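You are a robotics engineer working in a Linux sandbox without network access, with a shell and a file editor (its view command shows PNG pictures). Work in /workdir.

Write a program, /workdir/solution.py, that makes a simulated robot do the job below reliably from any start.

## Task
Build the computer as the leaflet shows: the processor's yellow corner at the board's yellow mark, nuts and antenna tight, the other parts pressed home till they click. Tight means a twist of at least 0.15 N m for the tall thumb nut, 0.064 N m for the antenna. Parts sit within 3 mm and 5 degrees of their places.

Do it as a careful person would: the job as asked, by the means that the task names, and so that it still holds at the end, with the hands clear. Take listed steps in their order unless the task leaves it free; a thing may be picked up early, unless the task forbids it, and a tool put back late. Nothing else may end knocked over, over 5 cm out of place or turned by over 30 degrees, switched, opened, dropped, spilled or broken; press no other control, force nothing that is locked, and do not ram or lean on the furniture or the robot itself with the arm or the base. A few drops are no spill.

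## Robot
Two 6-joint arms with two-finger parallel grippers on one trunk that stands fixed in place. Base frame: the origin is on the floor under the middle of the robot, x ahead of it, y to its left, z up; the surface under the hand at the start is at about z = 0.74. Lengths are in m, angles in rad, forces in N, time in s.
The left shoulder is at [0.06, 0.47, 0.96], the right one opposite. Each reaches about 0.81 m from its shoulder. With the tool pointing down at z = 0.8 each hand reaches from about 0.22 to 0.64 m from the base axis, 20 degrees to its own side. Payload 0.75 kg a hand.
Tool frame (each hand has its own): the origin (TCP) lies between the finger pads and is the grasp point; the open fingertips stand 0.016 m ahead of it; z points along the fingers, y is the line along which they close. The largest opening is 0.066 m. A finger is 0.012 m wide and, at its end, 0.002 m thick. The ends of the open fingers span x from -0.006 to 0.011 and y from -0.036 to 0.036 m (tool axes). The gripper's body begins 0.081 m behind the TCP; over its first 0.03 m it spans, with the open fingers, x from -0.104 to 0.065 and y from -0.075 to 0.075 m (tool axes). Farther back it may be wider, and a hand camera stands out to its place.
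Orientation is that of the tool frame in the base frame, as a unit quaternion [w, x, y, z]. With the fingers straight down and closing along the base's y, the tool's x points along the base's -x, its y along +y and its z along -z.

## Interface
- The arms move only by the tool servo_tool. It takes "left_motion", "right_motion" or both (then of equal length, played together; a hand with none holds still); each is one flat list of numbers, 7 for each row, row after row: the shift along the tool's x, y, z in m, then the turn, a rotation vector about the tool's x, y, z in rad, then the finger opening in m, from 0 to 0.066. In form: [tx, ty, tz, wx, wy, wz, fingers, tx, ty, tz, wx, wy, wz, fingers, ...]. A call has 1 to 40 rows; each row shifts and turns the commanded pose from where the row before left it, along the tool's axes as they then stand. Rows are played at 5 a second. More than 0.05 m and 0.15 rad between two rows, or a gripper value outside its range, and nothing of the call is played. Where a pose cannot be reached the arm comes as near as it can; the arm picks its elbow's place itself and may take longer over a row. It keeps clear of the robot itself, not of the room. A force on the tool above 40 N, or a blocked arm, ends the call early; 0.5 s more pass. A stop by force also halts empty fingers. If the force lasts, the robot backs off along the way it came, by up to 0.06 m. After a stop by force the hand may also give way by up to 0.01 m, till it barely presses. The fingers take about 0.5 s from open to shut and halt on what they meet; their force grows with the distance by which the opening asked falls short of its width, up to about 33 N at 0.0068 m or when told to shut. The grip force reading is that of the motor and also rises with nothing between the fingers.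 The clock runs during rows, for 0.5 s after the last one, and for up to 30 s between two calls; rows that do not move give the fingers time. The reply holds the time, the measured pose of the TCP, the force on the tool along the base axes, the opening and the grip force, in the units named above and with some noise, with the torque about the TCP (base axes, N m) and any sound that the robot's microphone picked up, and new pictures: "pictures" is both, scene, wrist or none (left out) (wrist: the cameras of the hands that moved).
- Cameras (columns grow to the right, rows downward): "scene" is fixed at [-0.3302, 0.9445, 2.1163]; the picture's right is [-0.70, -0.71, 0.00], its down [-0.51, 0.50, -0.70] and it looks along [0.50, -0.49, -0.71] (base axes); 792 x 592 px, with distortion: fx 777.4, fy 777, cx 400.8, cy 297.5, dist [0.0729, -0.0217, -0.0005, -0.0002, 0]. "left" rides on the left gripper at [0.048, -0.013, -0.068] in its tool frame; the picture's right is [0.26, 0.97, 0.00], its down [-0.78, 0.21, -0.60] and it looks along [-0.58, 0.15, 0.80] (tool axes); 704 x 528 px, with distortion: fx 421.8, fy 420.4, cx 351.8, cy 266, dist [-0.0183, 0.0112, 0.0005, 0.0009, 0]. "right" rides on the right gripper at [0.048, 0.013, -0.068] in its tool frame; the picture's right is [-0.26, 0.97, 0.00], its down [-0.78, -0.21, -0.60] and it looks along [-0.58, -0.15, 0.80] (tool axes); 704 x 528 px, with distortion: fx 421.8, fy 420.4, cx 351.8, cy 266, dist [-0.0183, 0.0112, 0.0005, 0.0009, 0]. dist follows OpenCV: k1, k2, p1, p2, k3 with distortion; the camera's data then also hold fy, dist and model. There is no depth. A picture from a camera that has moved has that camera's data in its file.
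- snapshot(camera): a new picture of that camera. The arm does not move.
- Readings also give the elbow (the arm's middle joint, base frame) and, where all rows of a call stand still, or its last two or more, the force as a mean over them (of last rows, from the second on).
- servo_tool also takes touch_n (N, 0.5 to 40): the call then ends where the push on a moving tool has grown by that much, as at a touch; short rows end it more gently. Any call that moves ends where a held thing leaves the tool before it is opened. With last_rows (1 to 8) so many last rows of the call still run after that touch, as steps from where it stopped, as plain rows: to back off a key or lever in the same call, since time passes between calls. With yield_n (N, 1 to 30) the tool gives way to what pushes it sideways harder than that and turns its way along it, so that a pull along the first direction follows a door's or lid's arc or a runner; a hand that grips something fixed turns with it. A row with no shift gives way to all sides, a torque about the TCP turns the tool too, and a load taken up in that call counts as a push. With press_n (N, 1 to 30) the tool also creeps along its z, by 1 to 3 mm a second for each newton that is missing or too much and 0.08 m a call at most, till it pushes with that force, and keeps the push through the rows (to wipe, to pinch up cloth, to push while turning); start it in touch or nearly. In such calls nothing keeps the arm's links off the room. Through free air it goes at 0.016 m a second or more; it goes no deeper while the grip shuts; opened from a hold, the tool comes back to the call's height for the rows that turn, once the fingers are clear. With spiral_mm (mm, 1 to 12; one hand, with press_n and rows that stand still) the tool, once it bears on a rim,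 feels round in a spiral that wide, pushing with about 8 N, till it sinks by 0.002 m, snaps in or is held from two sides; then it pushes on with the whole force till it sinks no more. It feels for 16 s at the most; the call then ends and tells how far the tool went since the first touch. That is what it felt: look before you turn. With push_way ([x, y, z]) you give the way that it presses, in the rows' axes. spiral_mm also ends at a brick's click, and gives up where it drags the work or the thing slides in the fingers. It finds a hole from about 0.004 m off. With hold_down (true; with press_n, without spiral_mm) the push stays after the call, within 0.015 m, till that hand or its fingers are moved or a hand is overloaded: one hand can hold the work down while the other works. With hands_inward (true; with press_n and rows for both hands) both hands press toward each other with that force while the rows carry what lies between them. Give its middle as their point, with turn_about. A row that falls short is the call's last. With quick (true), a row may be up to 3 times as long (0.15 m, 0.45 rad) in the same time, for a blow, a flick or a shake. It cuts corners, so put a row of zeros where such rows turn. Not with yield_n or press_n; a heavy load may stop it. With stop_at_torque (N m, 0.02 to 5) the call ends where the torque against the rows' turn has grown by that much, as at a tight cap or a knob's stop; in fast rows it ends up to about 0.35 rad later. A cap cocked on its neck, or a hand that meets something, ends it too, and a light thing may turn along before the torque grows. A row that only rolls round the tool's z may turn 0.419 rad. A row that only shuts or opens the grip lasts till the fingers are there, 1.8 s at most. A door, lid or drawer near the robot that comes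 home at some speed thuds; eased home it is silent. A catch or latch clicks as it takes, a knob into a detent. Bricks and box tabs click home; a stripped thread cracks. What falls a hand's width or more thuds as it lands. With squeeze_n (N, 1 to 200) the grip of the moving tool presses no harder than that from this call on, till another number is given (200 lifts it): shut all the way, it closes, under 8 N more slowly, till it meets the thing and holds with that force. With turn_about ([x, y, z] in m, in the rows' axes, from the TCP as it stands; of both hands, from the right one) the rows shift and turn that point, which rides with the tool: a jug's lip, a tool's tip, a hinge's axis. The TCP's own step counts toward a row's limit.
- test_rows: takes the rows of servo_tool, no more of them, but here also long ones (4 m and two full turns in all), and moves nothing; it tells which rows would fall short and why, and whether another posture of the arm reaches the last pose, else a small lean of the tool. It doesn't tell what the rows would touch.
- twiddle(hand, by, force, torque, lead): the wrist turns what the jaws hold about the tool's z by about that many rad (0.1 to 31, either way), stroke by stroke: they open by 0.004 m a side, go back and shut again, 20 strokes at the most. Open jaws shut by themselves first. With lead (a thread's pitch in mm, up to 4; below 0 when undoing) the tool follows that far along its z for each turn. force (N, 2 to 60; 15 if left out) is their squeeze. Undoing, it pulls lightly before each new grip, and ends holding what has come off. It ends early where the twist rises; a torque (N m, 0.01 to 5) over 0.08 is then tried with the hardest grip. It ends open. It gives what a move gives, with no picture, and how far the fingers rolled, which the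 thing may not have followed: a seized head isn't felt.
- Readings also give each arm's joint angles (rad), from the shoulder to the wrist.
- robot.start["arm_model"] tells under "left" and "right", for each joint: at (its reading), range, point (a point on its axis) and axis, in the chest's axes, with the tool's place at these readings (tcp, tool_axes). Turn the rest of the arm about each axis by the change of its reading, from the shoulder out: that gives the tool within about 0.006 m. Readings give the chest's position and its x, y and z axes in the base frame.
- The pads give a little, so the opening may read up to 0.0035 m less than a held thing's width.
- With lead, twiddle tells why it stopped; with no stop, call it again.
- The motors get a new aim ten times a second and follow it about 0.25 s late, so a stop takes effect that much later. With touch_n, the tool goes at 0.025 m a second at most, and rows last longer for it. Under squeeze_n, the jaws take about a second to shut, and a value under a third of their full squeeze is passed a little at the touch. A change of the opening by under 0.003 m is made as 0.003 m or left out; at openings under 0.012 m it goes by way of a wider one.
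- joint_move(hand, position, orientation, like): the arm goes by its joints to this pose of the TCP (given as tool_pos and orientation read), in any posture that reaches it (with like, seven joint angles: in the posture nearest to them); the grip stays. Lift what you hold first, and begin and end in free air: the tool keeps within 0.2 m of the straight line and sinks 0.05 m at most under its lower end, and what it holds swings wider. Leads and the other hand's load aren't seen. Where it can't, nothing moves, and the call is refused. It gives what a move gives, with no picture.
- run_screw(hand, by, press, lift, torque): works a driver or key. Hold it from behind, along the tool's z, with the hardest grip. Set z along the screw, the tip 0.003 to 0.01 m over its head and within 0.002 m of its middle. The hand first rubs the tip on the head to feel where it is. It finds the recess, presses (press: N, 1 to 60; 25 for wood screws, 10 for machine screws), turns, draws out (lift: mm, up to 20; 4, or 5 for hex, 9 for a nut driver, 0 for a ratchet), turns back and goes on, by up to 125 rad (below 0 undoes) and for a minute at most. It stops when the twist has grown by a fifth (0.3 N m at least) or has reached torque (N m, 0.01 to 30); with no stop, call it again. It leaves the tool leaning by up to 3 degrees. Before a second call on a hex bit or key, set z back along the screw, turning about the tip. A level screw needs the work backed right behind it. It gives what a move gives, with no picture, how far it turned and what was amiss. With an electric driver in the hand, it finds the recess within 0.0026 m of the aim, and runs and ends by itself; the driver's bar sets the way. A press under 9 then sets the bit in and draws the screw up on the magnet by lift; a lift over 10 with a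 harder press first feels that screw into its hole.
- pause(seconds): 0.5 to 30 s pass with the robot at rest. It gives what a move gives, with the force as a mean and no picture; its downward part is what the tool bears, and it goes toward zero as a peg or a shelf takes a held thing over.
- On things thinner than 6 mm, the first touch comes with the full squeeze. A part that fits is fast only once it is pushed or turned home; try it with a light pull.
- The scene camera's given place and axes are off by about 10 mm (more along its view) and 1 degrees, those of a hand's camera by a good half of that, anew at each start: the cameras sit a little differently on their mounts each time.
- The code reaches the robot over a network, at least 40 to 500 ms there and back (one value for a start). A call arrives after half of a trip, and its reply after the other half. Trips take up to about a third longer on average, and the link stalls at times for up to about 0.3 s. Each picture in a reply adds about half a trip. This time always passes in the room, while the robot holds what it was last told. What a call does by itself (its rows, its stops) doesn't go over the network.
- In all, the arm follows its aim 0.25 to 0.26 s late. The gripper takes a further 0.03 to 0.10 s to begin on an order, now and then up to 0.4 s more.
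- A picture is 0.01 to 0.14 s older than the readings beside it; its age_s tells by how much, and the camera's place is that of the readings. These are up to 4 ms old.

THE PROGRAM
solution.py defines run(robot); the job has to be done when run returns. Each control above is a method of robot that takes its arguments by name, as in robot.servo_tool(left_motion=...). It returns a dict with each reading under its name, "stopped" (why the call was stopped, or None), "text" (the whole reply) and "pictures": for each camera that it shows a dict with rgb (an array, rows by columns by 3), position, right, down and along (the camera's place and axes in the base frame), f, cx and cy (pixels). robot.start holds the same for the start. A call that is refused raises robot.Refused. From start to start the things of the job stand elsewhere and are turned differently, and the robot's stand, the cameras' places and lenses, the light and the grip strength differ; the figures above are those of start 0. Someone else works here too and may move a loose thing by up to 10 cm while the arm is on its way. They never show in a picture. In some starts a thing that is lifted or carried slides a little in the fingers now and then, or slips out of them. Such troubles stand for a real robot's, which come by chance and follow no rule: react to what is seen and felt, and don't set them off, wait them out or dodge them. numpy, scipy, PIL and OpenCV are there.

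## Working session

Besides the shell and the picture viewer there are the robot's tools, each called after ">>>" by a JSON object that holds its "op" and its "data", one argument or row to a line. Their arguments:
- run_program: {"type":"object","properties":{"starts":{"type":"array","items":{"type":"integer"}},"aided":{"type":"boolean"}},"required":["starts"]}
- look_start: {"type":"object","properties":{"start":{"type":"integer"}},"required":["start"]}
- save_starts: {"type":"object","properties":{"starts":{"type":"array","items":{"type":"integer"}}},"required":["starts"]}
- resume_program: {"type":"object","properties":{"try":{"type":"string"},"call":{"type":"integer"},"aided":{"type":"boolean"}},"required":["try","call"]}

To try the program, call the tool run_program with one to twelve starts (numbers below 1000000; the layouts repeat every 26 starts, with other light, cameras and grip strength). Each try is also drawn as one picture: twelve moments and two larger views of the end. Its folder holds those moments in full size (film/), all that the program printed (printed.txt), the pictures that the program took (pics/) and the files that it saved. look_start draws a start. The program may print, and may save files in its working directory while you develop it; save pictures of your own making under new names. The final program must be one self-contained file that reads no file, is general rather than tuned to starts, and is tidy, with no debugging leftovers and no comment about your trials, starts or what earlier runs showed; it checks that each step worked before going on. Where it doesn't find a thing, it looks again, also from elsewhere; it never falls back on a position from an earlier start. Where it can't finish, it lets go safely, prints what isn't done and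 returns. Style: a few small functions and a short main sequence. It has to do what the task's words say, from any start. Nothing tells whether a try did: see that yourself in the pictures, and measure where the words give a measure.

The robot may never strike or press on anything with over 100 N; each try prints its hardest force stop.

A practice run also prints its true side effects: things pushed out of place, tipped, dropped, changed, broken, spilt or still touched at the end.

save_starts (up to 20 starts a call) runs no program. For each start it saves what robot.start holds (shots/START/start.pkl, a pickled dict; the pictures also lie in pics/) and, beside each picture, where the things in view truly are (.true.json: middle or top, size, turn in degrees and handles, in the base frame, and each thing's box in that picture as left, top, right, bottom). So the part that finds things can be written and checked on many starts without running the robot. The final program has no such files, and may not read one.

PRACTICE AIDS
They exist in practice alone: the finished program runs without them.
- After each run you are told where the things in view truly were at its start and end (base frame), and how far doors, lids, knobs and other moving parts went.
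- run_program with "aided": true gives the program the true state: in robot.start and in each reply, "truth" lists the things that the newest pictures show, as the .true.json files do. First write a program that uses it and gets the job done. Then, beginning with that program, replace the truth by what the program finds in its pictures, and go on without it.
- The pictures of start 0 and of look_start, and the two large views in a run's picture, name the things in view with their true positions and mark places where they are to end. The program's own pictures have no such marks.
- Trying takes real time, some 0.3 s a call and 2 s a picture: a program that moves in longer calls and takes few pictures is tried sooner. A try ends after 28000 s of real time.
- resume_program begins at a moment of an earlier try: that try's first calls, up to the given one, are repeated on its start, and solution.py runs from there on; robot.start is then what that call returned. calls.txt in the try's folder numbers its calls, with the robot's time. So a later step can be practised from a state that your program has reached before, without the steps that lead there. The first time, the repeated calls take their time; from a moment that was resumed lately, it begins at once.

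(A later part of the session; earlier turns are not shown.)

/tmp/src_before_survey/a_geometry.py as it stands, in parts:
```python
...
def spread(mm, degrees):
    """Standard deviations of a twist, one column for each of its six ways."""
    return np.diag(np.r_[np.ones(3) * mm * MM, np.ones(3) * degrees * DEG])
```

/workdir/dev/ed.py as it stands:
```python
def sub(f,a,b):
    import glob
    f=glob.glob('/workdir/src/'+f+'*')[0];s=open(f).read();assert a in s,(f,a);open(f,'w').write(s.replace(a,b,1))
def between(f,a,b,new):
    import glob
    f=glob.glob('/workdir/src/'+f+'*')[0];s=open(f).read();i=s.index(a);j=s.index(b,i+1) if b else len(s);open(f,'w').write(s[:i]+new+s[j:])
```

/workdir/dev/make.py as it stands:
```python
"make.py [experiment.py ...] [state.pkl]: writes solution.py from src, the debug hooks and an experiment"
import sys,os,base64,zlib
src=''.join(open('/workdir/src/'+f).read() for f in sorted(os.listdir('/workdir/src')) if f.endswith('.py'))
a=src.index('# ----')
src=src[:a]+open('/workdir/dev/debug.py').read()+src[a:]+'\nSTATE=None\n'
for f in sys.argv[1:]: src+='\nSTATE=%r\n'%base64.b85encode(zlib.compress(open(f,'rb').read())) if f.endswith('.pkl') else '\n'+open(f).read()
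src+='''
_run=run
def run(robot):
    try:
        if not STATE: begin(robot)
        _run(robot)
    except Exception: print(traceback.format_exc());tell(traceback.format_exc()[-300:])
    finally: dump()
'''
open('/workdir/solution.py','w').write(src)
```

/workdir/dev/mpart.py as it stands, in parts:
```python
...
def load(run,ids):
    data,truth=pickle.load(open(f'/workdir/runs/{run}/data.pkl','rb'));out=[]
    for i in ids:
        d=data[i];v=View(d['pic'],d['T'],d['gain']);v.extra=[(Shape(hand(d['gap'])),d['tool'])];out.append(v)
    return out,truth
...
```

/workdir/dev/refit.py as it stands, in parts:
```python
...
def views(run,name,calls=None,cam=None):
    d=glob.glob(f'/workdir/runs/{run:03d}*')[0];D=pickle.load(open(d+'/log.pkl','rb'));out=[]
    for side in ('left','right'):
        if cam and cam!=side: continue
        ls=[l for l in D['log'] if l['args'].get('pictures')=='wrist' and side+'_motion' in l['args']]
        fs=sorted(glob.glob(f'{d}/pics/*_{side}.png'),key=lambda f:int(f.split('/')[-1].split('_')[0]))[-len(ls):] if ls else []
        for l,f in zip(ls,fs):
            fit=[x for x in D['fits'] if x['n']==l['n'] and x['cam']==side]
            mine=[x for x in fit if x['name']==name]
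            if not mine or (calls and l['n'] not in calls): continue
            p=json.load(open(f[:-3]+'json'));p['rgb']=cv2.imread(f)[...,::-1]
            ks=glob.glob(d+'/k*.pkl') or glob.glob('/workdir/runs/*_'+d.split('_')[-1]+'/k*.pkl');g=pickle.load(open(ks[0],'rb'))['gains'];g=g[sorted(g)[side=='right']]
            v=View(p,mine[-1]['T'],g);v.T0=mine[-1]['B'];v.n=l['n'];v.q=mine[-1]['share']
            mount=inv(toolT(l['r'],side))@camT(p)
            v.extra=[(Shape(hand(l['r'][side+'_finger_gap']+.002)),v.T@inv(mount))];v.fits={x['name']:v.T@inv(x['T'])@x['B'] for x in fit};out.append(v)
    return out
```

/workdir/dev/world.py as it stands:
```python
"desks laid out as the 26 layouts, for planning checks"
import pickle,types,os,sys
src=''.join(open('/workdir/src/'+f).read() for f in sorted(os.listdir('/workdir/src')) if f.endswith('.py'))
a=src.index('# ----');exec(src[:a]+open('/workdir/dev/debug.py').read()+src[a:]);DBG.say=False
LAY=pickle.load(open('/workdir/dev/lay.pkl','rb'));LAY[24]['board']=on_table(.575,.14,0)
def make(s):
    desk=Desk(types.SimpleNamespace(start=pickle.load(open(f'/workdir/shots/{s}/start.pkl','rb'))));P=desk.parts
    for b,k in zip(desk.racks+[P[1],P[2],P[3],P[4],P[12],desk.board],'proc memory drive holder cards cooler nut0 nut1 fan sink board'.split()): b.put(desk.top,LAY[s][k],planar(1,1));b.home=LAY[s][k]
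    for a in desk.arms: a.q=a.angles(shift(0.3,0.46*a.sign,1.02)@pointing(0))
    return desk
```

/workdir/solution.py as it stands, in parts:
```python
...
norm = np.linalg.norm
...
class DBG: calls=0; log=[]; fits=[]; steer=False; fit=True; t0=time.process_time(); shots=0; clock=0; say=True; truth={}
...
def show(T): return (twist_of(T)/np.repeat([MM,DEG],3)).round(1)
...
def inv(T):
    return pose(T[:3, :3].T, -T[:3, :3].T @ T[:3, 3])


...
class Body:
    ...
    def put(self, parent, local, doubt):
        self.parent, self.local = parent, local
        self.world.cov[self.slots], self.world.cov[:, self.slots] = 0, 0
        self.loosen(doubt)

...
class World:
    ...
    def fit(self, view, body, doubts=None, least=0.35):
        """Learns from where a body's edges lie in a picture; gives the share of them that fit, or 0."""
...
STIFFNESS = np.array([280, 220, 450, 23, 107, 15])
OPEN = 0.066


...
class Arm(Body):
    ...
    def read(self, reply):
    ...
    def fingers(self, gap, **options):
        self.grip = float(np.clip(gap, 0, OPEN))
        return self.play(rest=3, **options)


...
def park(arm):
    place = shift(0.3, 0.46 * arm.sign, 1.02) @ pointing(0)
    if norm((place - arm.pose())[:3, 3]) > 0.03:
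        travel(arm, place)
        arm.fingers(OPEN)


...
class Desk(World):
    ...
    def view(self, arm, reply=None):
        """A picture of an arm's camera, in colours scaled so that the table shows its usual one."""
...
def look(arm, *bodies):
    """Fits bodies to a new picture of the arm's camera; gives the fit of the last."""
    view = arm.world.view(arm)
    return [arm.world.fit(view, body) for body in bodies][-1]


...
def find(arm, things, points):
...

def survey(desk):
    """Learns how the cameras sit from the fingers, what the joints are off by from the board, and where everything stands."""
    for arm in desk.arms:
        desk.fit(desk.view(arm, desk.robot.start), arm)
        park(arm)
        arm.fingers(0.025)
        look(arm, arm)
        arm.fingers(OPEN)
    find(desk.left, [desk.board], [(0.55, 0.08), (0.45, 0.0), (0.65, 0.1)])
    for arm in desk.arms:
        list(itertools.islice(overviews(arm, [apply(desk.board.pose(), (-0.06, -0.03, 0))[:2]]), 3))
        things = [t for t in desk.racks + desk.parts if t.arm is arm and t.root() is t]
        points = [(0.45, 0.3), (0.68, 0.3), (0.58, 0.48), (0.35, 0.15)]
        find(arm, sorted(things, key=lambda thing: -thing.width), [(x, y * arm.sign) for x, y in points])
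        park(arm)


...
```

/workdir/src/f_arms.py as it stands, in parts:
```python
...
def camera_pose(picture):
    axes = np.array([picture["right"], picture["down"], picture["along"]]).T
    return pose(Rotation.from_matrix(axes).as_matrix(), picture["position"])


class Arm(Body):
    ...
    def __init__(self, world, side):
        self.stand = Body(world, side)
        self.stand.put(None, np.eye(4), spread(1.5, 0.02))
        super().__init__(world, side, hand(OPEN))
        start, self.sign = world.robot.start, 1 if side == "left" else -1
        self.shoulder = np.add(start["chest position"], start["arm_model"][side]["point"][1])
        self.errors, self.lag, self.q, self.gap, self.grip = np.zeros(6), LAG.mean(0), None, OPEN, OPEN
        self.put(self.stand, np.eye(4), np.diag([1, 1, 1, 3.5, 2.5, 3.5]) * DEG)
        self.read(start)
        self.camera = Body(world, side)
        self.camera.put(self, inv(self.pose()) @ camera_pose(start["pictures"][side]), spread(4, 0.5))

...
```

```bash
cd /workdir && cat src/d_vision.py src/e_belief.py
```

```text
# ---------------------------------------------------------------- seeing

CHROMA = 2.0 * np.eye(3) - 1.0 / 3


class View:
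    """One picture without its distortion. T is the camera's pose in the base frame."""

    def __init__(self, picture, T, gain=1.0, camera=None):
        self.T, self.camera = T, camera
        self.f, self.c = np.array([picture["f"], picture["fy"]]), np.array([picture["cx"], picture["cy"]])
        K = np.array([[self.f[0], 0, self.c[0]], [0, self.f[1], self.c[1]], [0, 0, 1]])
        self.size = np.array(picture["rgb"].shape[1::-1])
        maps = cv2.initUndistortRectifyMap(K, np.array(picture["dist"], float), None, K, tuple(self.size), cv2.CV_32F)
        rgb = cv2.remap(np.float32(picture["rgb"]), *maps, cv2.INTER_CUBIC, borderMode=cv2.BORDER_REPLICATE)
        self.rgb = np.float32(rgb * gain)
        self.blurs = {}

    def blurred(self, sigma):
        if sigma not in self.blurs:
            self.blurs[sigma] = cv2.GaussianBlur(self.rgb, (0, 0), sigma) @ np.float32(CHROMA)
        return self.blurs[sigma]

    def sample(self, pixels, sigma):
        flat = np.float32(pixels.reshape(len(pixels), -1, 2))
        colours = cv2.remap(self.blurred(sigma), flat, None, cv2.INTER_LINEAR, borderMode=cv2.BORDER_REPLICATE)
        return colours.reshape(*pixels.shape[:-1], 3)

    def pixels(self, points):
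        """Where points given in the camera's axes appear."""
        return points[..., :2] / np.maximum(points[..., 2:], 1e-3) * self.f + self.c

    def rays(self, pixels):
        return np.c_[(pixels - self.c) / self.f, np.ones(len(pixels))]

    def ground(self, pixels, height):
        """Where pixels lie on a level plane that far above the table."""
        rays = self.rays(pixels) @ self.T[:3, :3].T
        return self.T[:3, 3] + rays * ((TABLE_Z + height - self.T[2, 3]) / np.minimum(rays[:, 2], -1e-3))[:, None]

    def inside(self, pixels, margin=4):
        return np.all((pixels > margin) & (pixels < self.size - 1 - margin), -1)


def render(view, scene, pixels):
    """Nearness (1 / depth), colour and owner of what `scene`, pairs of shape and pose, shows at pixels."""
    rays = view.rays(pixels)
    near, owner = np.zeros(len(rays)), np.full(len(rays), -1)
    colour = np.tile(np.array(TABLE, float), (len(rays), 1))
    u, v = np.ascontiguousarray(pixels.T)
    for index, (shape, T) in enumerate(scene):
        C = inv(view.T) @ T
        eye, corners = inv(C)[:3, 3], apply(C, shape.corners)
        seen = view.pixels(corners)
        low, high = np.minimum.reduceat(seen, shape.first_corner), np.maximum.reduceat(seen, shape.first_corner)
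        shown = np.maximum.reduceat(corners[:, 2], shape.first_corner) > 0
        shown &= np.all((high > pixels.min(0)) & (low < pixels.max(0)), 1)
        for k in np.flatnonzero(shown):
            solid = shape.solids[k]
            mine = np.flatnonzero((u > low[k, 0]) & (u < high[k, 0]) & (v > low[k, 1]) & (v < high[k, 1]))
            room = solid.offsets - solid.normals @ eye
            front = room < 0
            if not len(mine) or not front.any():
                continue
            w = (solid.normals @ C[:3, :3].T / room[:, None]) @ rays[mine].T
            enter = w[front].min(0)
            hit = enter > np.maximum(w[~front].max(0), near[mine])
            up = (solid.normals[front] @ T[2, :3])[w[front][:, hit].argmin(0)]
            near[mine[hit]], owner[mine[hit]] = enter[hit], index
            colour[mine[hit]] = solid.colour * (0.68 + 0.32 * np.maximum(up, -0.5))[:, None]
    return near, colour, owner


class Edges:
    """Points on the visible edges of the first body of a scene, with the step in colour expected across them."""

    def __init__(self, view, scene, spacing=4.0, most=900, margin=4):
        shape, T = scene[0]
        C = inv(view.T) @ T
        facing = (shape.offsets < shape.normals @ inv(C)[:3, 3])[shape.edge_faces].sum(1)
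        ends = apply(C, shape.edges)
        ids = np.flatnonzero(shape.sharp & (facing > 0) & ~(shape.smooth & (facing == 2)))
        depth = np.maximum(ends[ids, :, 2].mean(1), 0.04)
        length = norm(ends[ids, 1] - ends[ids, 0], axis=1) / depth * view.f[0]
        count = np.clip(np.round(length / spacing), length > 1.5, 150).astype(int)
        along = (np.arange(count.sum()) - np.repeat(np.cumsum(count) - count, count) + 0.5) / np.repeat(count, count)
        ids = np.repeat(ids, count)
        way = ends[ids, 1] - ends[ids, 0]
        points = ends[ids, 0] + way * along[:, None]
        pixels = view.pixels(points)
        tangent = view.pixels(points + way * 1e-3) - pixels
        across = tangent[:, ::-1] * (-1, 1) / (norm(tangent, axis=1)[:, None] + 1e-12)
        keep = np.flatnonzero((points[:, 2] > 0.015) & view.inside(pixels, margin))
        step = np.zeros((len(points), 3))
        if len(keep):
            p, a = pixels[keep], across[keep]
            near, colour, owner = render(view, scene, np.r_[p, p + 1.2 * a, p - 1.2 * a])
            near, colour, owner = near.reshape(3, -1), colour.reshape(3, -1, 3), owner.reshape(3, -1)
            step[keep] = (colour[1] - colour[2]) @ CHROMA
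            clear = (near[0] * (points[keep, 2] - 0.2 * MM) < 1) & np.any(owner[1:] == 0, 0)
            keep = keep[clear & (norm(step[keep], axis=1) > 0.15 * colour[1:].mean((0, 2)) + 12)]
        if len(keep) > most:
            keep = keep[np.linspace(0, len(keep) - 1, most).astype(int)]
        self.points, self.across, self.step = apply(inv(C), points[keep]), across[keep], step[keep]
        self.ids, self.along, self.count = ids[keep], along[keep], len(keep)

    def response(self, change):
        """How well changes in colour (edge points first, colour last) agree with the expected steps."""
        size = norm(self.step, axis=1)
        along = np.einsum("n...c,nc->n...", change, np.float32(self.step / size[:, None]))
        agreement = along / (np.sqrt(np.einsum("...c,...c", change, change)) + 4)
        return (along.T / size).T * np.abs(agreement)

    def flow(self, view, C):
        """Pixels of the points with the body at C in the camera's axes, and their change per twist."""
        points = apply(C, self.points)
        n = self.across * view.f / points[:, 2:]
        pull = np.c_[n, -np.sum(n * points[:, :2], 1) / points[:, 2]] @ C[:3, :3]
        return view.pixels(points), np.c_[pull, np.cross(self.points, pull)]

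    def match(self, view, pixels, reach):
        """Distance across each edge to the best step in the picture, and how good that step is."""
        offsets = np.arange(-reach - 1.5, reach + 1.6, 0.5)
        line = view.sample(pixels[:, None] + self.across[:, None] * offsets[:, None], 0.7)
        offsets, score = offsets[2:-2], self.response(line[:, 4:] - line[:, :-4])
        left, middle, right = score[:, :-2], score[:, 1:-1], score[:, 2:]
        peaks = np.clip(middle / 0.22, 0, 1) * (middle >= left) * (middle > right)
        best = np.argmax((peaks + 0.3 * middle * (peaks > 0)) * np.exp(-0.5 * (offsets[1:-1] / reach) ** 2), 1)
        left, middle, right, peaks = [a[np.arange(self.count), best] for a in (left, middle, right, peaks)]
        fine = 0.25 * (left - right) / np.minimum(left - 2 * middle + right, -1e-6)
        return offsets[1:-1][best] + np.clip(fine, -0.25, 0.25), peaks * view.inside(pixels)


def search(view, scene, freedom, tries=1200):
    """The pose, within the spread `freedom` about its present one, at which the first body's edges fit best."""
    T, rng = scene[0][1], np.random.default_rng(0)
    edges = Edges(view, scene, 5.0, 220, -30)
    if edges.count < 10:
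        return T
    C = inv(view.T) @ T
    sways, ways = np.linalg.svd(edges.flow(view, C)[1] @ freedom / np.sqrt(edges.count), full_matrices=False)[1:]
    if norm(sways) < 1.2:
        return T
    freedom, pool, scale, width = freedom @ ways.T, np.zeros((1, 6)), np.ones(6), np.clip(norm(sways) / 3, 1.0, 12)
    while True:
        pool = np.r_[pool, pool[rng.integers(len(pool), size=tries)] + rng.normal(size=(tries, 6)) * scale * (sways > 0.5)]
        twists = pool @ freedom.T
        turned = C[:3, :3] @ Rotation.from_rotvec(twists[:, 3:]).as_matrix()
        points = (edges.points @ turned.reshape(-1, 3).T).reshape(edges.count, -1, 3) + apply(C, twists[:, :3])
        pixels, across = view.pixels(points), edges.across[:, None] * max(width, 1.2)
        sigma = max(0.7, round(width * 0.6))
        change = view.sample(pixels + across, sigma) - view.sample(pixels - across, sigma)
        score = np.clip(edges.response(change) / 0.4, -0.3, 1).mean(0) - 0.003 * np.sum(pool ** 2, 1)
        pool = pool[np.argsort(-score)[:20]]
        if width < 0.9:
            return moved(T, freedom @ pool[0])
        scale = np.minimum(0.6, 1.2 * width / (sways + 1e-6))
        width, tries = width * 0.65, max(400, tries // 2)


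def refine(view, scene, freedom, prior):
    """Fits the first body of the scene, which may leave `prior` by the twist freedom @ u with u ~ N(0, 1).

    Gives the share of its edge points that fit, their number, u and the covariance of u.
    """
    u = np.linalg.solve(freedom, twist_of(inv(prior) @ scene[0][1]))
    for step, reach in enumerate((4, 2.5, 1.5, 1.5)):
        edges = Edges(view, scene) if step % 2 == 0 else edges
        if not edges.count:
            return 0.0, 0, u, np.eye(6)
        pixels, flow = edges.flow(view, inv(view.T) @ scene[0][1])
        (distance, good), J, du = edges.match(view, pixels, reach), flow @ freedom, 0 * u
        for _ in range(6):
            weight = 0.5 * good / (1 + ((distance - J @ du) / (0.45 * reach)) ** 2) ** 2
            normal = J.T @ (J * weight[:, None]) + np.eye(6)
            du = np.linalg.solve(normal, J.T @ (weight * distance) - u)
        u = u + du
        scene[0] = (scene[0][0], moved(prior, freedom @ u))
    return np.mean(good * (np.abs(distance) < 1.2)), edges.count, u, np.linalg.inv(normal)


def hues(rgb):
    """Colours in units in which about 1 is a clear difference, whatever the shade."""
    total = rgb.sum(-1) + 60
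    return np.stack([np.log(total) / 0.4, (rgb[..., 0] - rgb[..., 1]) / total / 0.05, (rgb[..., 1] - rgb[..., 2]) / total / 0.05], -1)


def likeness(seen, expected):
    size = 1 + 0.2 * norm(expected[..., 1:], axis=-1)
    return np.exp(-0.5 * np.sum((seen - expected) ** 2, -1) / size ** 2)


def stencil(view, shape, T):
    """Points (in its own axes) that show a shape and the table round it, their hues and their weights."""
    corners = view.pixels(apply(inv(view.T) @ T, shape.corners))
    low, high = corners.min(0), corners.max(0)
    grid = np.stack(np.meshgrid(*np.linspace(low - 0.2 * (high - low), high + 0.2 * (high - low), 22).T), -1).reshape(-1, 2)
    near, colour, owner = render(view, [(shape, T)], grid)
    on = owner == 0
    points = np.where(on[:, None], apply(view.T, view.rays(grid) / np.maximum(near, 1e-3)[:, None]), view.ground(grid, 0))
    round_it = cv2.dilate(np.uint8(on).reshape(22, 22), np.ones((5, 5))).ravel() > on
    kind = np.unique(np.round(hues(colour) / 2), axis=0, return_inverse=True)[1].ravel()
    weight = on / np.sqrt(np.bincount(kind)[kind])
    weight = 0.7 * weight / max(weight.sum(), 1e-9) + 0.3 * round_it / max(round_it.sum(), 1)
    keep = np.flatnonzero(weight)[::2]
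    return apply(inv(T), points[keep]), hues(colour[keep]), weight[keep] / weight[keep].sum()


def spot(view, shape, yaws, scene, count=3):
    """The likeliest poses of a shape on the table by the colours of a picture, where `scene` hides nothing."""
    step = np.clip(np.min((shape.high - shape.low)[:2]) / 7, 4 * MM, 16 * MM)
    places = np.stack(np.meshgrid(np.arange(0.2, 0.9, step), np.arange(-0.7, 0.7, step), TABLE_Z), -1).reshape(-1, 3)
    pixels = view.pixels(apply(inv(view.T), places + (shape.high + shape.low) * Z / 2))
    places, pixels = places[view.inside(pixels)], pixels[view.inside(pixels)]
    colours = hues(cv2.GaussianBlur(view.rgb, (0, 0), 1.0))
    busy = cv2.dilate(np.uint8(likeness(colours, hues(np.array(TABLE))) < 0.6), np.ones((7, 7)))
    places = places[busy[tuple(np.int32(pixels).T[::-1])] > 0]
    grid = np.stack(np.meshgrid(*[np.arange(0, n, 4.0) for n in view.size]), -1)
    free = render(view, scene, grid.reshape(-1, 2))[2].reshape(grid.shape[:2]) < 0
    colours[..., 0] += 99 * (cv2.resize(np.uint8(free), tuple(view.size), interpolation=cv2.INTER_NEAREST) == 0)
    cells, found = np.unique(np.round(places / 0.25), axis=0, return_inverse=True)[1].ravel(), []
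    for here in (places[cells == k] for k in np.unique(cells)):
        for yaw in yaws:
            points, expected, weight = stencil(view, shape, on_table(*here.mean(0)[:2], yaw))
            pixels = view.pixels(apply(inv(view.T), points @ rot(Z * yaw).T) + (here @ view.T[:3, :3])[:, None])
            seen = cv2.remap(colours, np.float32(pixels), None, cv2.INTER_NEAREST, borderValue=99)
            score = (likeness(seen, np.float32(expected)) + 0.35 * (seen[..., 0] > 90)) @ weight
            found += [(score[k], *here[k, :2], yaw) for k in np.argsort(-score)[:30]]
    best = []
    for score, x, y, yaw in sorted(found, reverse=True):
        if len(best) < count and all(norm((x, y) - T[:2, 3]) > 4 * step or abs(wrap(yaw - yaw_of(T))) > 1 for _, T in best):
            best.append((score, on_table(x, y, yaw)))
    return best


# ---------------------------------------------------------------- what is known, and how well

def planar(mm, degrees):
    return spread(np.array([mm, mm, 0]), np.array([0, 0, degrees]))


class Body:
    """Something rigid whose pose `local` in the frame of its parent is estimated."""

    def __init__(self, world, name, solids=None):
        self.world, self.name, self.shape = world, name, solids and Shape(solids)
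        self.parent = self.local = None
        self.slots = slice(len(world.cov), len(world.cov) + 6)
        world.cov = np.pad(world.cov, (0, 6))
        world.bodies.append(self)

    def put(self, parent, local, doubt):
        self.parent, self.local = parent, local
        self.world.cov[self.slots], self.world.cov[:, self.slots] = 0, 0
        self.loosen(doubt)

    def loosen(self, doubt):
        self.world.cov[self.slots, self.slots] += doubt @ doubt.T

    def doubts(self):
        """By how much it may have moved since it was last seen: as a rule, and at worst."""
        return [spread(0, 0)]

    def correct(self, change):
        self.local = moved(self.local, change)

    def known(self):
        return self.local is not None and (self.parent is None or self.parent.known())

    def pose(self):
        return self.parent.pose() @ self.local if self.parent else self.local

    def jacobian(self):
        """Its twist, in its own axes, for a change of the whole estimate."""
        J = adjoint(inv(self.local)) @ self.parent.jacobian() if self.parent else np.zeros((6, len(self.world.cov)))
        J[:, self.slots] += np.eye(6)
        return J

    def family(self):
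        """The body and what stands in it or is held by it."""
        return [self] + [b for b in self.world.bodies if b.parent is self and b.shape]

    def whole(self):
        return Shape(self.shape.solids + [s.placed(b.local) for b in self.family()[1:] for s in b.shape.solids])


class World:
    """A Kalman filter over the poses of all things, the arms' joint errors and the cameras' mounts."""

    def __init__(self):
        self.bodies, self.cov = [], np.zeros((0, 0))

    def scene(self, without=()):
        return [(b.shape, b.pose()) for b in self.bodies if b.shape and b.known() and b not in without]

    def measure(self, view, body, doubt):
        """Searches a picture for a body that may have moved by `doubt`; gives the share of its edges that fit, and the news."""
        view.T, T, cov = view.camera.pose(), body.pose(), self.cov.copy()
        cov[body.slots, body.slots] += doubt @ doubt.T
        scene = [(body.whole(), T)] + self.scene(body.family())
        J = body.jacobian() - adjoint(inv(T) @ view.T) @ view.camera.jacobian()
        freedom = np.linalg.cholesky(J @ cov @ J.T + spread(0.1, 0.04) ** 2)
        scene[0] = (scene[0][0], search(view, scene, freedom))
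        share, count, u, left = refine(view, scene, freedom, T)
        DEBUG(view, scene, body, share, count, u)
        gain = np.linalg.solve(freedom, J @ cov).T
        return share * (count >= 20 and norm(u) < 6), gain @ u, cov - gain @ (np.eye(6) - left) @ gain.T

    def fit(self, view, body, doubts=None, least=0.35):
        """Learns from where a body's edges lie in a picture; gives the share of them that fit, or 0."""
        best = (0.0,)
        for doubt in body.doubts() if doubts is None else doubts:
            if best[0] < 0.65:
                trial = self.measure(view, body, doubt)
                best = trial if trial[0] > 1.15 * best[0] else best
        if best[0] < least:
            return 0.0
        share, change, self.cov = best
        for b in self.bodies:
            if b.local is not None:
                b.correct(change[b.slots])
        return share
```

```bash
cd /workdir && grep "fit 6[46]\|fit 8[24]\|fit 98\|fit 100" runs/032_start36/say.txt | cut -c1-160; cat runs/032_start36/printed.txt | tail -30 | cut -c1-300; python3 -c "
import cv2,numpy as np
a=[cv2.imread('runs/032_start36/'+f) for f in ['f0064_140_board.jpg','f0066_141_board.jpg']]
cv2.imwrite('dev/s.png',np.hstack(a))"
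```

```text
   . fit 64 left board 0.14 900 u 2.6 [ 0.2  2.3 -1.  -0.   0.2  0.5]
   . fit 64 left board 0.86 900 u 5.9 [ 3.4 21.1 -4.5  0.4  0.   0.9]
   . fit 66 left board 0.83 900 u 2.3 [-0.4 -0.1 -0.4 -0.  -0.1  0.2]
   . fit 82 left board 0.89 900 u 1.5 [ 0.3 -0.2  0.3 -0.1 -0.1 -0.1]
   . fit 84 left board 0.85 900 u 2.7 [-0.3  0.3 -0.5  0.1 -0.  -0. ]
   . fit 98 left board 0.88 900 u 0.8 [-0.   0.  -0.  -0.  -0.   0.1]
   . fit 100 left board 0.84 900 u 1.5 [ 0.3  0.3 -0.1  0.  -0.   0. ]
74 mishap the fingers have missed the board
90 mishap the fingers have missed the board
110 mishap the fingers have missed the board
128 mishap the fingers have missed the board
147 mishap the fingers have missed the board
168 mishap the fingers have missed the board
^^^^^^^^^^^^^^^^^^^^^^^^^^^^
  File "solution.py", line 1318, in slide
    shut_on(handle, width, 6 * MM)
    ~~~~~~~^^^^^^^^^^^^^^^^^^^^^^^
  File "solution.py", line 1276, in shut_on
    raise Failed("the fingers have missed the " + thing.name)
<run_path>.Failed: the fingers have missed the board

calls 168 pictures 31 clock 276.6 cpu 27
```

View /workdir/dev/s.png

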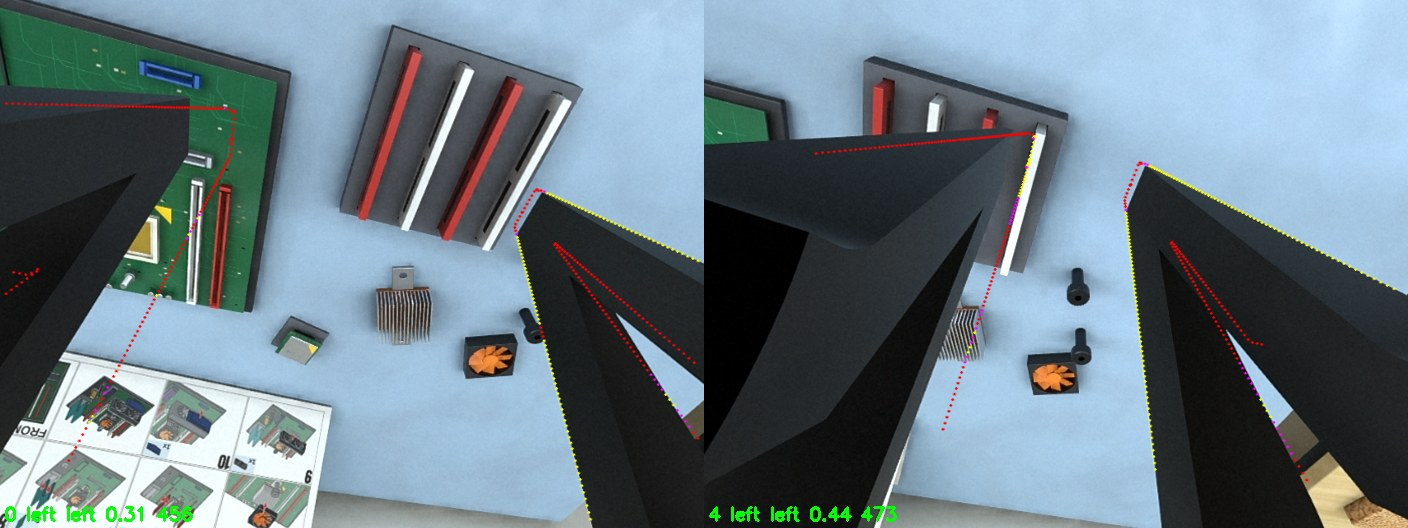

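```bash
cd /workdir && python3 -c "
import cv2,numpy as np
a=[cv2.imread('runs/032_start36/'+f) for f in ['f0000_001_left.jpg','f0004_002_left.jpg']]
cv2.imwrite('dev/s.png',np.hstack(a))"; for d in runs/032_*; do echo $d $(grep "left left\|right right" $d/say.txt | awk '{print $6}'); done
```

```text
runs/032_start27 0.48 0.75 0.64 0.83
runs/032_start28 0.56 0.84 0.52 0.78
runs/032_start29 0.56 0.83 0.54 0.8
runs/032_start30 0.53 0.65 0.5 0.86
runs/032_start31 0.63 0.9 0.59 0.95
runs/032_start33 0.46 0.82 0.54 0.86
runs/032_start34 0.59 0.88 0.62 0.93
runs/032_start36 0.31 0.44 0.51 0.61
runs/032_start39 0.7 0.84 0.71 0.85
runs/032_start40 0.63 0.87 0.61 0.92
runs/032_start41 0.52 0.92 0.52 0.65
runs/032_start49 0.57 0.92 0.57 0.93
```

View /workdir/dev/s.png

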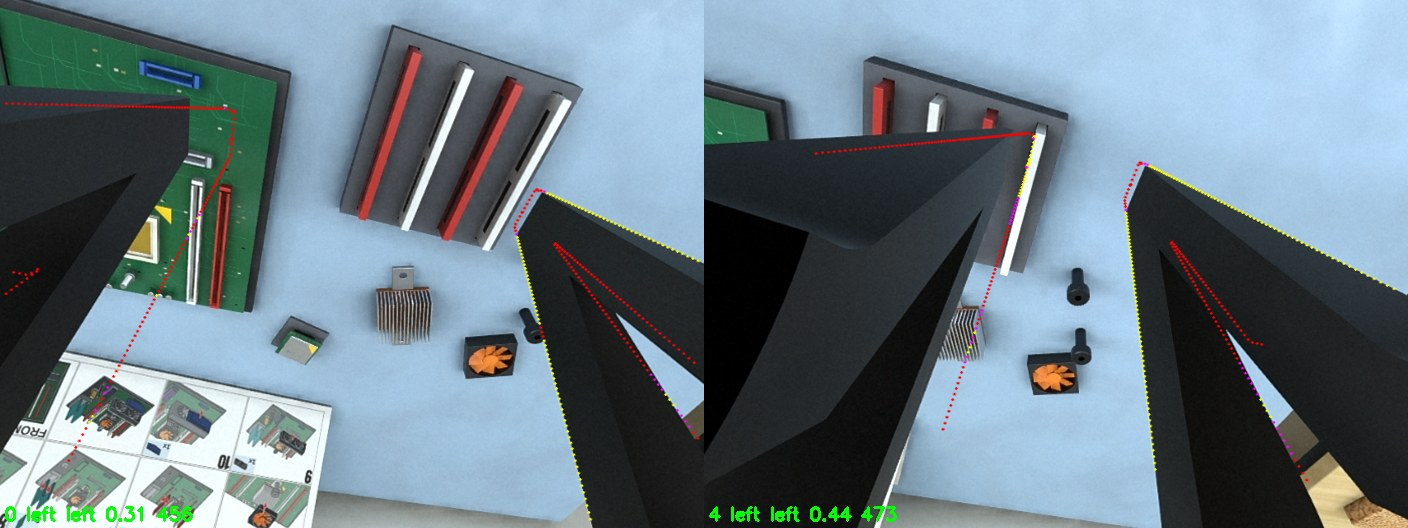

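```bash
cd /workdir && ls shots | tr '\n' ' '; echo; ls runs/032_start36/pics | head -8; cat runs/032_start36/pics/$(ls runs/032_start36/pics | grep json | head -1); ls dev; nproc; cat dev/t.py | head -30
```

```text
0 1 10 11 12 13 14 15 16 17 18 19 2 20 21 22 23 24 25 3 4 5 6 7 8 9 
000_left.json
000_left.png
000_right.json
000_right.png
000_scene.json
000_scene.png
004_left.json
004_left.png
{"position": [0.3178, 0.2853, 1.103], "right": [-0.2538, 0.9672, 0.0042], "down": [0.7796, 0.202, 0.5928], "along": [0.5725, 0.1538, -0.8054], "f": 421.8, "cx": 351.8, "cy": 266.0, "fy": 420.4, "dist": [-0.0183, 0.0112, 0.0005, 0.0009, 0], "model": "radial", "age_s": 0.035}ba0.py
base0.py
base1.py
bl.pkl
board.pkl
cal0.py
cal1.pkl
cal1.py
cal2.py
cam.py
debug.py
dry.py
ed.py
fake.py
fing.pkl
fing0.py
fing2.pkl
fr.py
fr2.py
fr3.py
ims.py
kin.py
lay.pkl
lay.py
lg.py
lib.py
lint.py
m
make.py
mboard.py
mboard2.py
mboard3.py
mfing.py
mpart.py
obs_board.pkl
p4.py
p5.py
pics.py
plan_plot.py
plot.py
reach0.py
refit.py
s.png
s2.png
say.sh
setup0.py
sheet.py
steps.py
t.py
t2.py
t3.sh
world.py
x1.py
x10.py
x11.py
x12.py
x13.py
x2.py
x3.py
x4.py
x5.py
x6.py
x7.py
x8.py
x9.py
xb.py
xp.py
2
exec(open('/workdir/dev/world.py').read())
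P_=__builtins__.print
def slide(thing,handle,goal,grip,width,skew=0):
    out.append('[%s %s ln%.0f sk%.0f p%s]'%(thing.name[:6],show(inv(thing.home)@goal)[[0,1,5]].astype(int),np.arccos(-grip[2,2])/DEG,skew/DEG,(apply(grip,TIP)[:2]*1e3).astype(int)) if thing.name!='board' else '[%.2f]'%goal[0,3]);thing.local=goal
park=lambda a:None
for s in map(int,sys.argv[1:]):
    d=make(s);L,R=d.arms;B=d.board;out=[];t=time.time()
    try:
        draw_board(d)
        for p in d.parts:
            bring_near(p);r=plan(p)
            if r: g,seat=r;out.append('%.0f'%(np.arccos(-g[2,2])/DEG));p.put(B,seat,spread(0,0))
            else: out.append('XX');p.put(B,p.seat,spread(0,0))
    except Failed as e: out.append(str(e))
    P_('%2d'%s,*out,round(time.time()-t))
```

>>> {"op": "save_starts", "data": {
  "starts": [36,51,52,53,54,55,56,57,58,59,60,61,62,63,64,65,66,67,68,69]
}}

```text
shots/36: start.pkl, pics/000_scene.true.json, pics/000_right.true.json, pics/000_left.true.json
shots/51: start.pkl, pics/000_scene.true.json, pics/000_right.true.json, pics/000_left.true.json
shots/52: start.pkl, pics/000_scene.true.json, pics/000_right.true.json, pics/000_left.true.json
shots/53: start.pkl, pics/000_scene.true.json, pics/000_right.true.json, pics/000_left.true.json
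shots/54: start.pkl, pics/000_scene.true.json, pics/000_right.true.json, pics/000_left.true.json
shots/55: start.pkl, pics/000_scene.true.json, pics/000_right.true.json, pics/000_left.true.json
shots/56: start.pkl, pics/000_scene.true.json, pics/000_right.true.json, pics/000_left.true.json
shots/57: start.pkl, pics/000_scene.true.json, pics/000_right.true.json, pics/000_left.true.json
shots/58: start.pkl, pics/000_scene.true.json, pics/000_right.true.json, pics/000_left.true.json
shots/59: start.pkl, pics/000_scene.true.json, pics/000_right.true.json, pics/000_left.true.json
shots/60: start.pkl, pics/000_scene.true.json, pics/000_right.true.json, pics/000_left.true.json
shots/61: start.pkl, pics/000_scene.true.json, pics/000_right.true.json, pics/000_left.true.json
shots/62: start.pkl, pics/000_scene.true.json, pics/000_right.true.json, pics/000_left.true.json
shots/63: start.pkl, pics/000_scene.true.json, pics/000_right.true.json, pics/000_left.true.json
shots/64: start.pkl, pics/000_scene.true.json, pics/000_right.true.json, pics/000_left.true.json
shots/65: start.pkl, pics/000_scene.true.json, pics/000_right.true.json, pics/000_left.true.json
shots/66: start.pkl, pics/000_scene.true.json, pics/000_right.true.json, pics/000_left.true.json
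shots/67: start.pkl, pics/000_scene.true.json, pics/000_right.true.json, pics/000_left.true.json
shots/68: start.pkl, pics/000_scene.true.json, pics/000_right.true.json, pics/000_left.true.json
shots/69: start.pkl, pics/000_scene.true.json, pics/000_right.true.json, pics/000_left.true.json
```

```bash
cd /workdir && cat dev/world.py | head -40; cat > dev/tcal.py <<'E'
import sys,pickle,types,os,time,glob
sys.argv=sys.argv
exec(open('/workdir/solution.py').read().split('\n_run=run')[0])
import builtins
P=builtins.print
DBG.draw=False;DBG.fit=False;DBG.say=False
import inspect as I
base=search
res=[]
for s in sorted(map(int,os.listdir('/workdir/shots'))):
    stt=pickle.load(open(f'/workdir/shots/{s}/start.pkl','rb'));row=[]
    for side in (0,1):
        out=[]
        for tries in (1200,12000):
            search=lambda v,sc,f,t=tries:base(v,sc,f,t)
            d=Desk(types.SimpleNamespace(start=stt));a=d.arms[side];c0=a.camera.local.copy();t0=time.time()
            v=d.view(a,stt);sh=d.fit(v,a,least=0.1)
            out.append((sh,show(inv(c0)@a.camera.local),time.time()-t0))
        res.append(out[1][1])
        row.append('%.2f %.2f d%.1f %s'%(out[0][0],out[1][0],norm((out[0][1]-out[1][1])[:3]),out[1][1][:3]))
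    P(s,*row,'%.1f'%out[1][2])
P(np.std(res,0),np.mean(res,0),np.abs(res).max(0))
E
python3 dev/make.py && cd /tmp && python3 /workdir/dev/tcal.py
```

```text
"desks laid out as the 26 layouts, for planning checks"
import pickle,types,os,sys
src=''.join(open('/workdir/src/'+f).read() for f in sorted(os.listdir('/workdir/src')) if f.endswith('.py'))
a=src.index('# ----');exec(src[:a]+open('/workdir/dev/debug.py').read()+src[a:]);DBG.say=False
LAY=pickle.load(open('/workdir/dev/lay.pkl','rb'));LAY[24]['board']=on_table(.575,.14,0)
def make(s):
    desk=Desk(types.SimpleNamespace(start=pickle.load(open(f'/workdir/shots/{s}/start.pkl','rb'))));P=desk.parts
    for b,k in zip(desk.racks+[P[1],P[2],P[3],P[4],P[12],desk.board],'proc memory drive holder cards cooler nut0 nut1 fan sink board'.split()): b.put(desk.top,LAY[s][k],planar(1,1));b.home=LAY[s][k]
    for a in desk.arms: a.q=a.angles(shift(0.3,0.46*a.sign,1.02)@pointing(0))
    return desk
0 0.49 0.49 d0.0 [ -0.    4.5 -10.7] 0.60 0.60 d0.0 [-1.2 -4.5  4.7] 0.5
1 0.52 0.52 d0.0 [  2.1   0.  -12. ] 0.60 0.60 d0.0 [2.6 3.4 3.8] 0.5
2 0.52 0.52 d0.0 [ 3.3 -3.1 -9.8] 0.58 0.58 d0.0 [-0.3  0.1  0.9] 0.4
3 0.73 0.73 d0.0 [-1.1 -6.1  1.7] 0.61 0.61 d0.0 [ 2.6 -0.1 -2.7] 0.4
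4 0.58 0.58 d0.0 [-3.7 -3.3  0.9] 0.49 0.49 d0.1 [ 5.7 -5.1  1.2] 0.6
5 0.55 0.55 d0.0 [-0.5  3.8  0.2] 0.56 0.56 d0.0 [-5.5  0.3  8.9] 0.5
6 0.50 0.50 d0.0 [ -4.    1.  -14.3] 0.53 0.53 d0.0 [ 1.7 -5.  -0.2] 0.5
7 0.68 0.68 d0.0 [  3.4  -6.  -11.5] 0.58 0.58 d0.0 [ 0.8 -1.7 11.6] 0.8
8 0.74 0.74 d0.0 [  6.5  -1.7 -10.9] 0.53 0.53 d0.0 [2.1 2.6 4.5] 0.7
9 0.58 0.58 d0.0 [-7.  -4.9  2. ] 0.30 0.56 d21.7 [-1.4  1.4 16.8] 0.6
10 0.54 0.54 d0.0 [-4.1 -3.7 -0.7] 0.46 0.46 d0.0 [ 1.  -0.3  9.7] 0.7
11 0.55 0.55 d0.0 [ 0.9 -1.1  6.6] 0.55 0.55 d0.0 [ 3.8 -1.9  6.9] 0.7
12 0.60 0.59 d0.0 [-5.3 -1.   4. ] 0.61 0.61 d0.0 [-2.2 -8.4  4.7] 0.5
13 0.60 0.60 d0.0 [2.4 0.1 3.1] 0.61 0.61 d0.0 [2.4 0.5 2.2] 0.5
14 0.52 0.52 d0.0 [1.6 6.5 0.3] 0.50 0.50 d0.1 [5.  5.5 8.9] 0.5
15 0.66 0.66 d0.0 [-3.9  0.5 11.4] 0.60 0.60 d0.0 [ -2.1   1.1 -10.2] 0.5
16 0.48 0.47 d0.0 [2.2 7.5 1.9] 0.52 0.51 d0.0 [ 1.3 -0.6 -9.2] 0.5
17 0.61 0.61 d0.0 [-7.4 -5.9  8.2] 0.57 0.57 d0.0 [0.9 1.5 3.7] 0.4
18 0.51 0.51 d0.0 [ 5.7 -1.1  3.2] 0.71 0.71 d0.1 [-1.7 -2.1 -5.5] 0.4
19 0.60 0.60 d0.0 [-0.7 -0.1  0.7] 0.59 0.59 d0.0 [ 5.8 -4.  -7.3] 0.5
20 0.67 0.67 d0.0 [ 1.2 -5.2  0.3] 0.30 0.56 d17.0 [-3.7 -2.4 13.6] 0.4
21 0.62 0.62 d0.0 [-1.1 -1.6  4. ] 0.46 0.46 d0.0 [-4.3  8.2  5.3] 0.5
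22 0.64 0.64 d0.0 [ 2.1 -6.4 -2.4] 0.46 0.46 d0.0 [ 0.4  3.8 11.5] 0.4
23 0.58 0.58 d0.0 [ 0.5 -3.4  1.5] 0.65 0.65 d0.0 [ 2.6 -2.7 11.5] 0.5
24 0.54 0.54 d0.0 [-5.1 -1.5 -6.3] 0.49 0.49 d0.0 [ 2.5 -1.4 -0.8] 0.4
25 0.60 0.60 d0.0 [-0.2 -9.1 11.3] 0.28 0.28 d0.3 [5.2 8.4 2.8] 0.5
36 0.31 0.29 d5.9 [-7.   7.5 -1.3] 0.51 0.59 d1.8 [ 0.8  1.5 12.5] 0.5
51 0.57 0.57 d0.0 [-0.7  4.  -3.4] 0.32 0.49 d15.4 [ 0.4  0.9 11.9] 0.5
52 0.66 0.66 d0.0 [-0.8  3.7 -6.2] 0.58 0.58 d0.0 [ 2.3  6.8 -4.4] 0.6
53 0.62 0.62 d0.0 [-0.2 -3.8 -2. ] 0.56 0.56 d0.0 [ 1.8 -5.8 12.2] 0.5
54 0.62 0.62 d0.0 [ 2.2 -4.8 -5.5] 0.52 0.52 d0.0 [ 5.2 -0.2  5.7] 0.5
55 0.45 0.45 d0.0 [-2.1  1.   2. ] 0.47 0.47 d0.0 [-0.4  8.6 -1. ] 0.6
56 0.56 0.56 d0.0 [ 5.3  2.3 -7. ] 0.50 0.50 d0.1 [-4.2 -2.1  8.6] 0.5
57 0.58 0.58 d0.0 [-0.8  4.3  1.4] 0.29 0.50 d21.7 [-3.1  2.  15.8] 0.5
58 0.57 0.57 d0.0 [-2.9 -1.6 -8.2] 0.64 0.64 d0.0 [-0.3  0.8 -2.6] 0.6
59 0.62 0.61 d0.0 [-0.7 -3.9  1.5] 0.63 0.63 d0.0 [-6.5 -0.9 -2.9] 0.5
60 0.63 0.63 d0.0 [ 7.4 -2.8  4.8] 0.61 0.61 d0.0 [-6.3 -5.4 11.1] 0.5
61 0.65 0.65 d0.0 [ 8.7 -4.2 -4.8] 0.53 0.53 d0.0 [-0.4  1.4  4.8] 0.6
62 0.53 0.52 d0.0 [-4.7  2.9 -3.3] 0.56 0.56 d0.0 [ 5.  -2.2 -6.6] 0.5
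63 0.49 0.49 d0.0 [1.3 2.6 3.9] 0.38 0.56 d6.8 [-1.4  3.7 13.9] 0.5
64 0.63 0.63 d0.0 [-0.7 -3.3  3.5] 0.46 0.46 d0.0 [7.  3.  0.2] 0.5
65 0.62 0.62 d0.0 [ 0.4 -5.4 -3.5] 0.62 0.62 d0.0 [-3.3 -8.1  8.1] 0.5
66 0.58 0.58 d0.0 [ 2.5 -0.3 -6.6] 0.55 0.55 d0.0 [-0.5  1.  -4.3] 0.4
67 0.66 0.66 d0.0 [-1.   1.   6.8] 0.61 0.61 d0.0 [-1.5 -6.2  5.2] 0.6
68 0.63 0.63 d0.0 [-3.9 -3.7 -2.5] 0.50 0.50 d0.0 [ 5.7  1.4 11.3] 0.5
69 0.58 0.57 d0.0 [-1.3 -0.5  0.3] 0.61 0.61 d0.0 [-1.   0.2  6.8] 0.5
[3.524 3.946 7.007 0.37  0.308 0.338] [ 0.132 -0.536  1.698  0.212  0.115 -0.04 ] [ 8.7  9.1 16.8  1.1  1.   0.7]
```

```bash
cd /workdir && cat dev/ed.py && python3 - <<'E'
exec(open('/workdir/dev/ed.py').read())
sub('f','camera_pose(start["pictures"][side]), spread(4, 0.5))','camera_pose(start["pictures"][side]), spread(np.array([4.5, 4.5, 8]), 0.5))')
E
sed -i 's/for tries in (1200,12000)/for tries in (6000,24000)/; s/^    P(s,\*row.*/    P(s,*row,"%.1f"%out[1][2]) if any(float(r.split()[0])<.45 or float(r.split()[2][1:])>.4 for r in row) else 0/' dev/tcal.py; python3 dev/make.py && cd /tmp && python3 /workdir/dev/tcal.py
```

```text
def sub(f,a,b):
    import glob
    f=glob.glob('/workdir/src/'+f+'*')[0];s=open(f).read();assert a in s,(f,a);open(f,'w').write(s.replace(a,b,1))
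def between(f,a,b,new):
    import glob
    f=glob.glob('/workdir/src/'+f+'*')[0];s=open(f).read();i=s.index(a);j=s.index(b,i+1) if b else len(s);open(f,'w').write(s[:i]+new+s[j:])
0 0.49 0.45 d0.6 [  0.6   4.4 -10.6] 0.60 0.60 d0.0 [-1.2 -4.5  4.7] 0.9
25 0.60 0.60 d0.0 [-0.2 -9.1 11.4] 0.44 0.44 d0.0 [ 1.   5.  16.9] 1.0
[3.414 3.816 7.337 0.368 0.301 0.337] [ 0.158 -0.611  2.046  0.211  0.113 -0.042] [ 8.8  9.1 16.9  1.1  1.   0.7]
```

```bash
cd /workdir && python3 - <<'E'
exec(open('/workdir/dev/ed.py').read())
sub('d','def search(view, scene, freedom, tries=1200):','def search(view, scene, freedom):')
sub('d','''    while True:
        pool = np.r_[pool''','''    tries = 12000 if sways[2] > 12 else 1200
    while True:
        pool = np.r_[pool''')
sub('d','width, tries = width * 0.65, max(400, tries // 2)','width, tries = width * 0.65, np.clip(tries // 2, 400, 2000)')
sub('f','spread(np.array([4.5, 4.5, 8]), 0.5))','MOUNT)')
sub('f','OPEN = 0.066\n','MOUNT = spread(np.array([4.5, 4.5, 8]), 0.5)\nOPEN = 0.066\n')
between('i','def survey(desk):','    find(desk.left','''def calibrate(arm):
    """Learns how a hand's camera sits from how it shows the fingers; starts anew where a second picture does not agree."""
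    desk, mount = arm.world, arm.camera.local
    desk.fit(desk.view(arm, desk.robot.start), arm)
    park(arm)
    for attempt, gap in enumerate((0.025, 0.032, 0.018)):
        if attempt:
            arm.camera.put(arm, mount, MOUNT)
        arm.fingers(gap)
        if look(arm, arm) > 0.6:
            break
    arm.fingers(OPEN)


def survey(desk):
    """Learns what the joints are off by from the board, and where everything stands."""
''')
E
cat > dev/tcal2.py <<'E'
import sys,pickle,types,os,time,glob,json
exec(open('/workdir/solution.py').read().split('\n_run=run')[0])
import builtins
P=builtins.print
DBG.draw=False;DBG.fit=False;DBG.say=False
for r in sorted(glob.glob('/workdir/runs/032*')):
    k=pickle.load(open(sorted(glob.glob(r+'/k*.pkl'))[0],'rb'));stt=k['start'];log=pickle.load(open(r+'/log.pkl','rb'))['log']
    def pic(n,c): return {**json.load(open(f'{r}/pics/{n:03d}_{c}.json')),'rgb':cv2.imread(f'{r}/pics/{n:03d}_{c}.png')[...,::-1]}
    stt['pictures']={c:pic(0,c) for c in('left','right')};row=[]
    d=Desk(types.SimpleNamespace(start=stt))
    for a,n in zip(d.arms,(4,9)):
        c0=a.camera.local.copy();s1=d.fit(d.view(a,stt),a);c1=a.camera.local.copy();a.read(log[n-1]['r'])
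        v=d.view(a,dict(pictures={a.name:pic(n,a.name)}));s2=d.fit(v,a);c2=a.camera.local.copy()
        a.camera.put(a,c0,MOUNT);s3=d.fit(v,a)
        row.append('%.2f %.2f %.2f %s %s %s'%(s1,s2,s3,show(inv(c0)@c2)[:3],show(inv(c1)@c2)[:3],show(inv(c2)@a.camera.local)[:3]))
    P(r[-2:],*row)
E
python3 dev/make.py && cd /tmp && python3 /workdir/dev/tcal2.py
```

```text
Traceback (most recent call last):
  File "/workdir/dev/tcal2.py", line 13, in <module>
    v=d.view(a,dict(pictures={a.name:pic(n,a.name)}));s2=d.fit(v,a);c2=a.camera.local.copy()
                                     ~~~^^^^^^^^^^
  File "/workdir/dev/tcal2.py", line 8, in pic
    def pic(n,c): return {**json.load(open(f'{r}/pics/{n:03d}_{c}.json')),'rgb':cv2.imread(f'{r}/pics/{n:03d}_{c}.png')[...,::-1]}
                                      ~~~~^^^^^^^^^^^^^^^^^^^^^^^^^^^^^^
FileNotFoundError: [Errno 2] No such file or directory: '/workdir/runs/032_start27/pics/004_left.json'
```

```bash
cd /workdir && ls runs/032_start27/pics | head -12; ls runs/032_start28/pics | head -12; python3 - <<'E'
import re
s=open('/workdir/dev/tcal2.py').read()
s=s.replace("for a,n in zip(d.arms,(4,9)):","ns=[int(l.split()[2]) for l in open(r+'/say.txt') if 'left left' in l or 'right right' in l]\n    for a,n in zip(d.arms,ns[1::2]):")
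open('/workdir/dev/tcal2.py','w').write(s)
E
cd /tmp && python3 /workdir/dev/tcal2.py
```

```text
000_left.json
000_left.png
000_right.json
000_right.png
000_scene.json
000_scene.png
005_left.json
005_left.png
011_right.json
011_right.png
015_left.json
015_left.png
000_left.json
000_left.png
000_right.json
000_right.png
000_scene.json
000_scene.png
005_left.json
005_left.png
011_right.json
011_right.png
015_left.json
015_left.pngTraceback (most recent call last):
  File "/workdir/dev/tcal2.py", line 14, in <module>
    v=d.view(a,dict(pictures={a.name:pic(n,a.name)}));s2=d.fit(v,a);c2=a.camera.local.copy()
                                     ~~~^^^^^^^^^^
  File "/workdir/dev/tcal2.py", line 8, in pic
    def pic(n,c): return {**json.load(open(f'{r}/pics/{n:03d}_{c}.json')),'rgb':cv2.imread(f'{r}/pics/{n:03d}_{c}.png')[...,::-1]}
                                      ~~~~^^^^^^^^^^^^^^^^^^^^^^^^^^^^^^
FileNotFoundError: [Errno 2] No such file or directory: '/workdir/runs/032_start27/pics/004_left.json'
```

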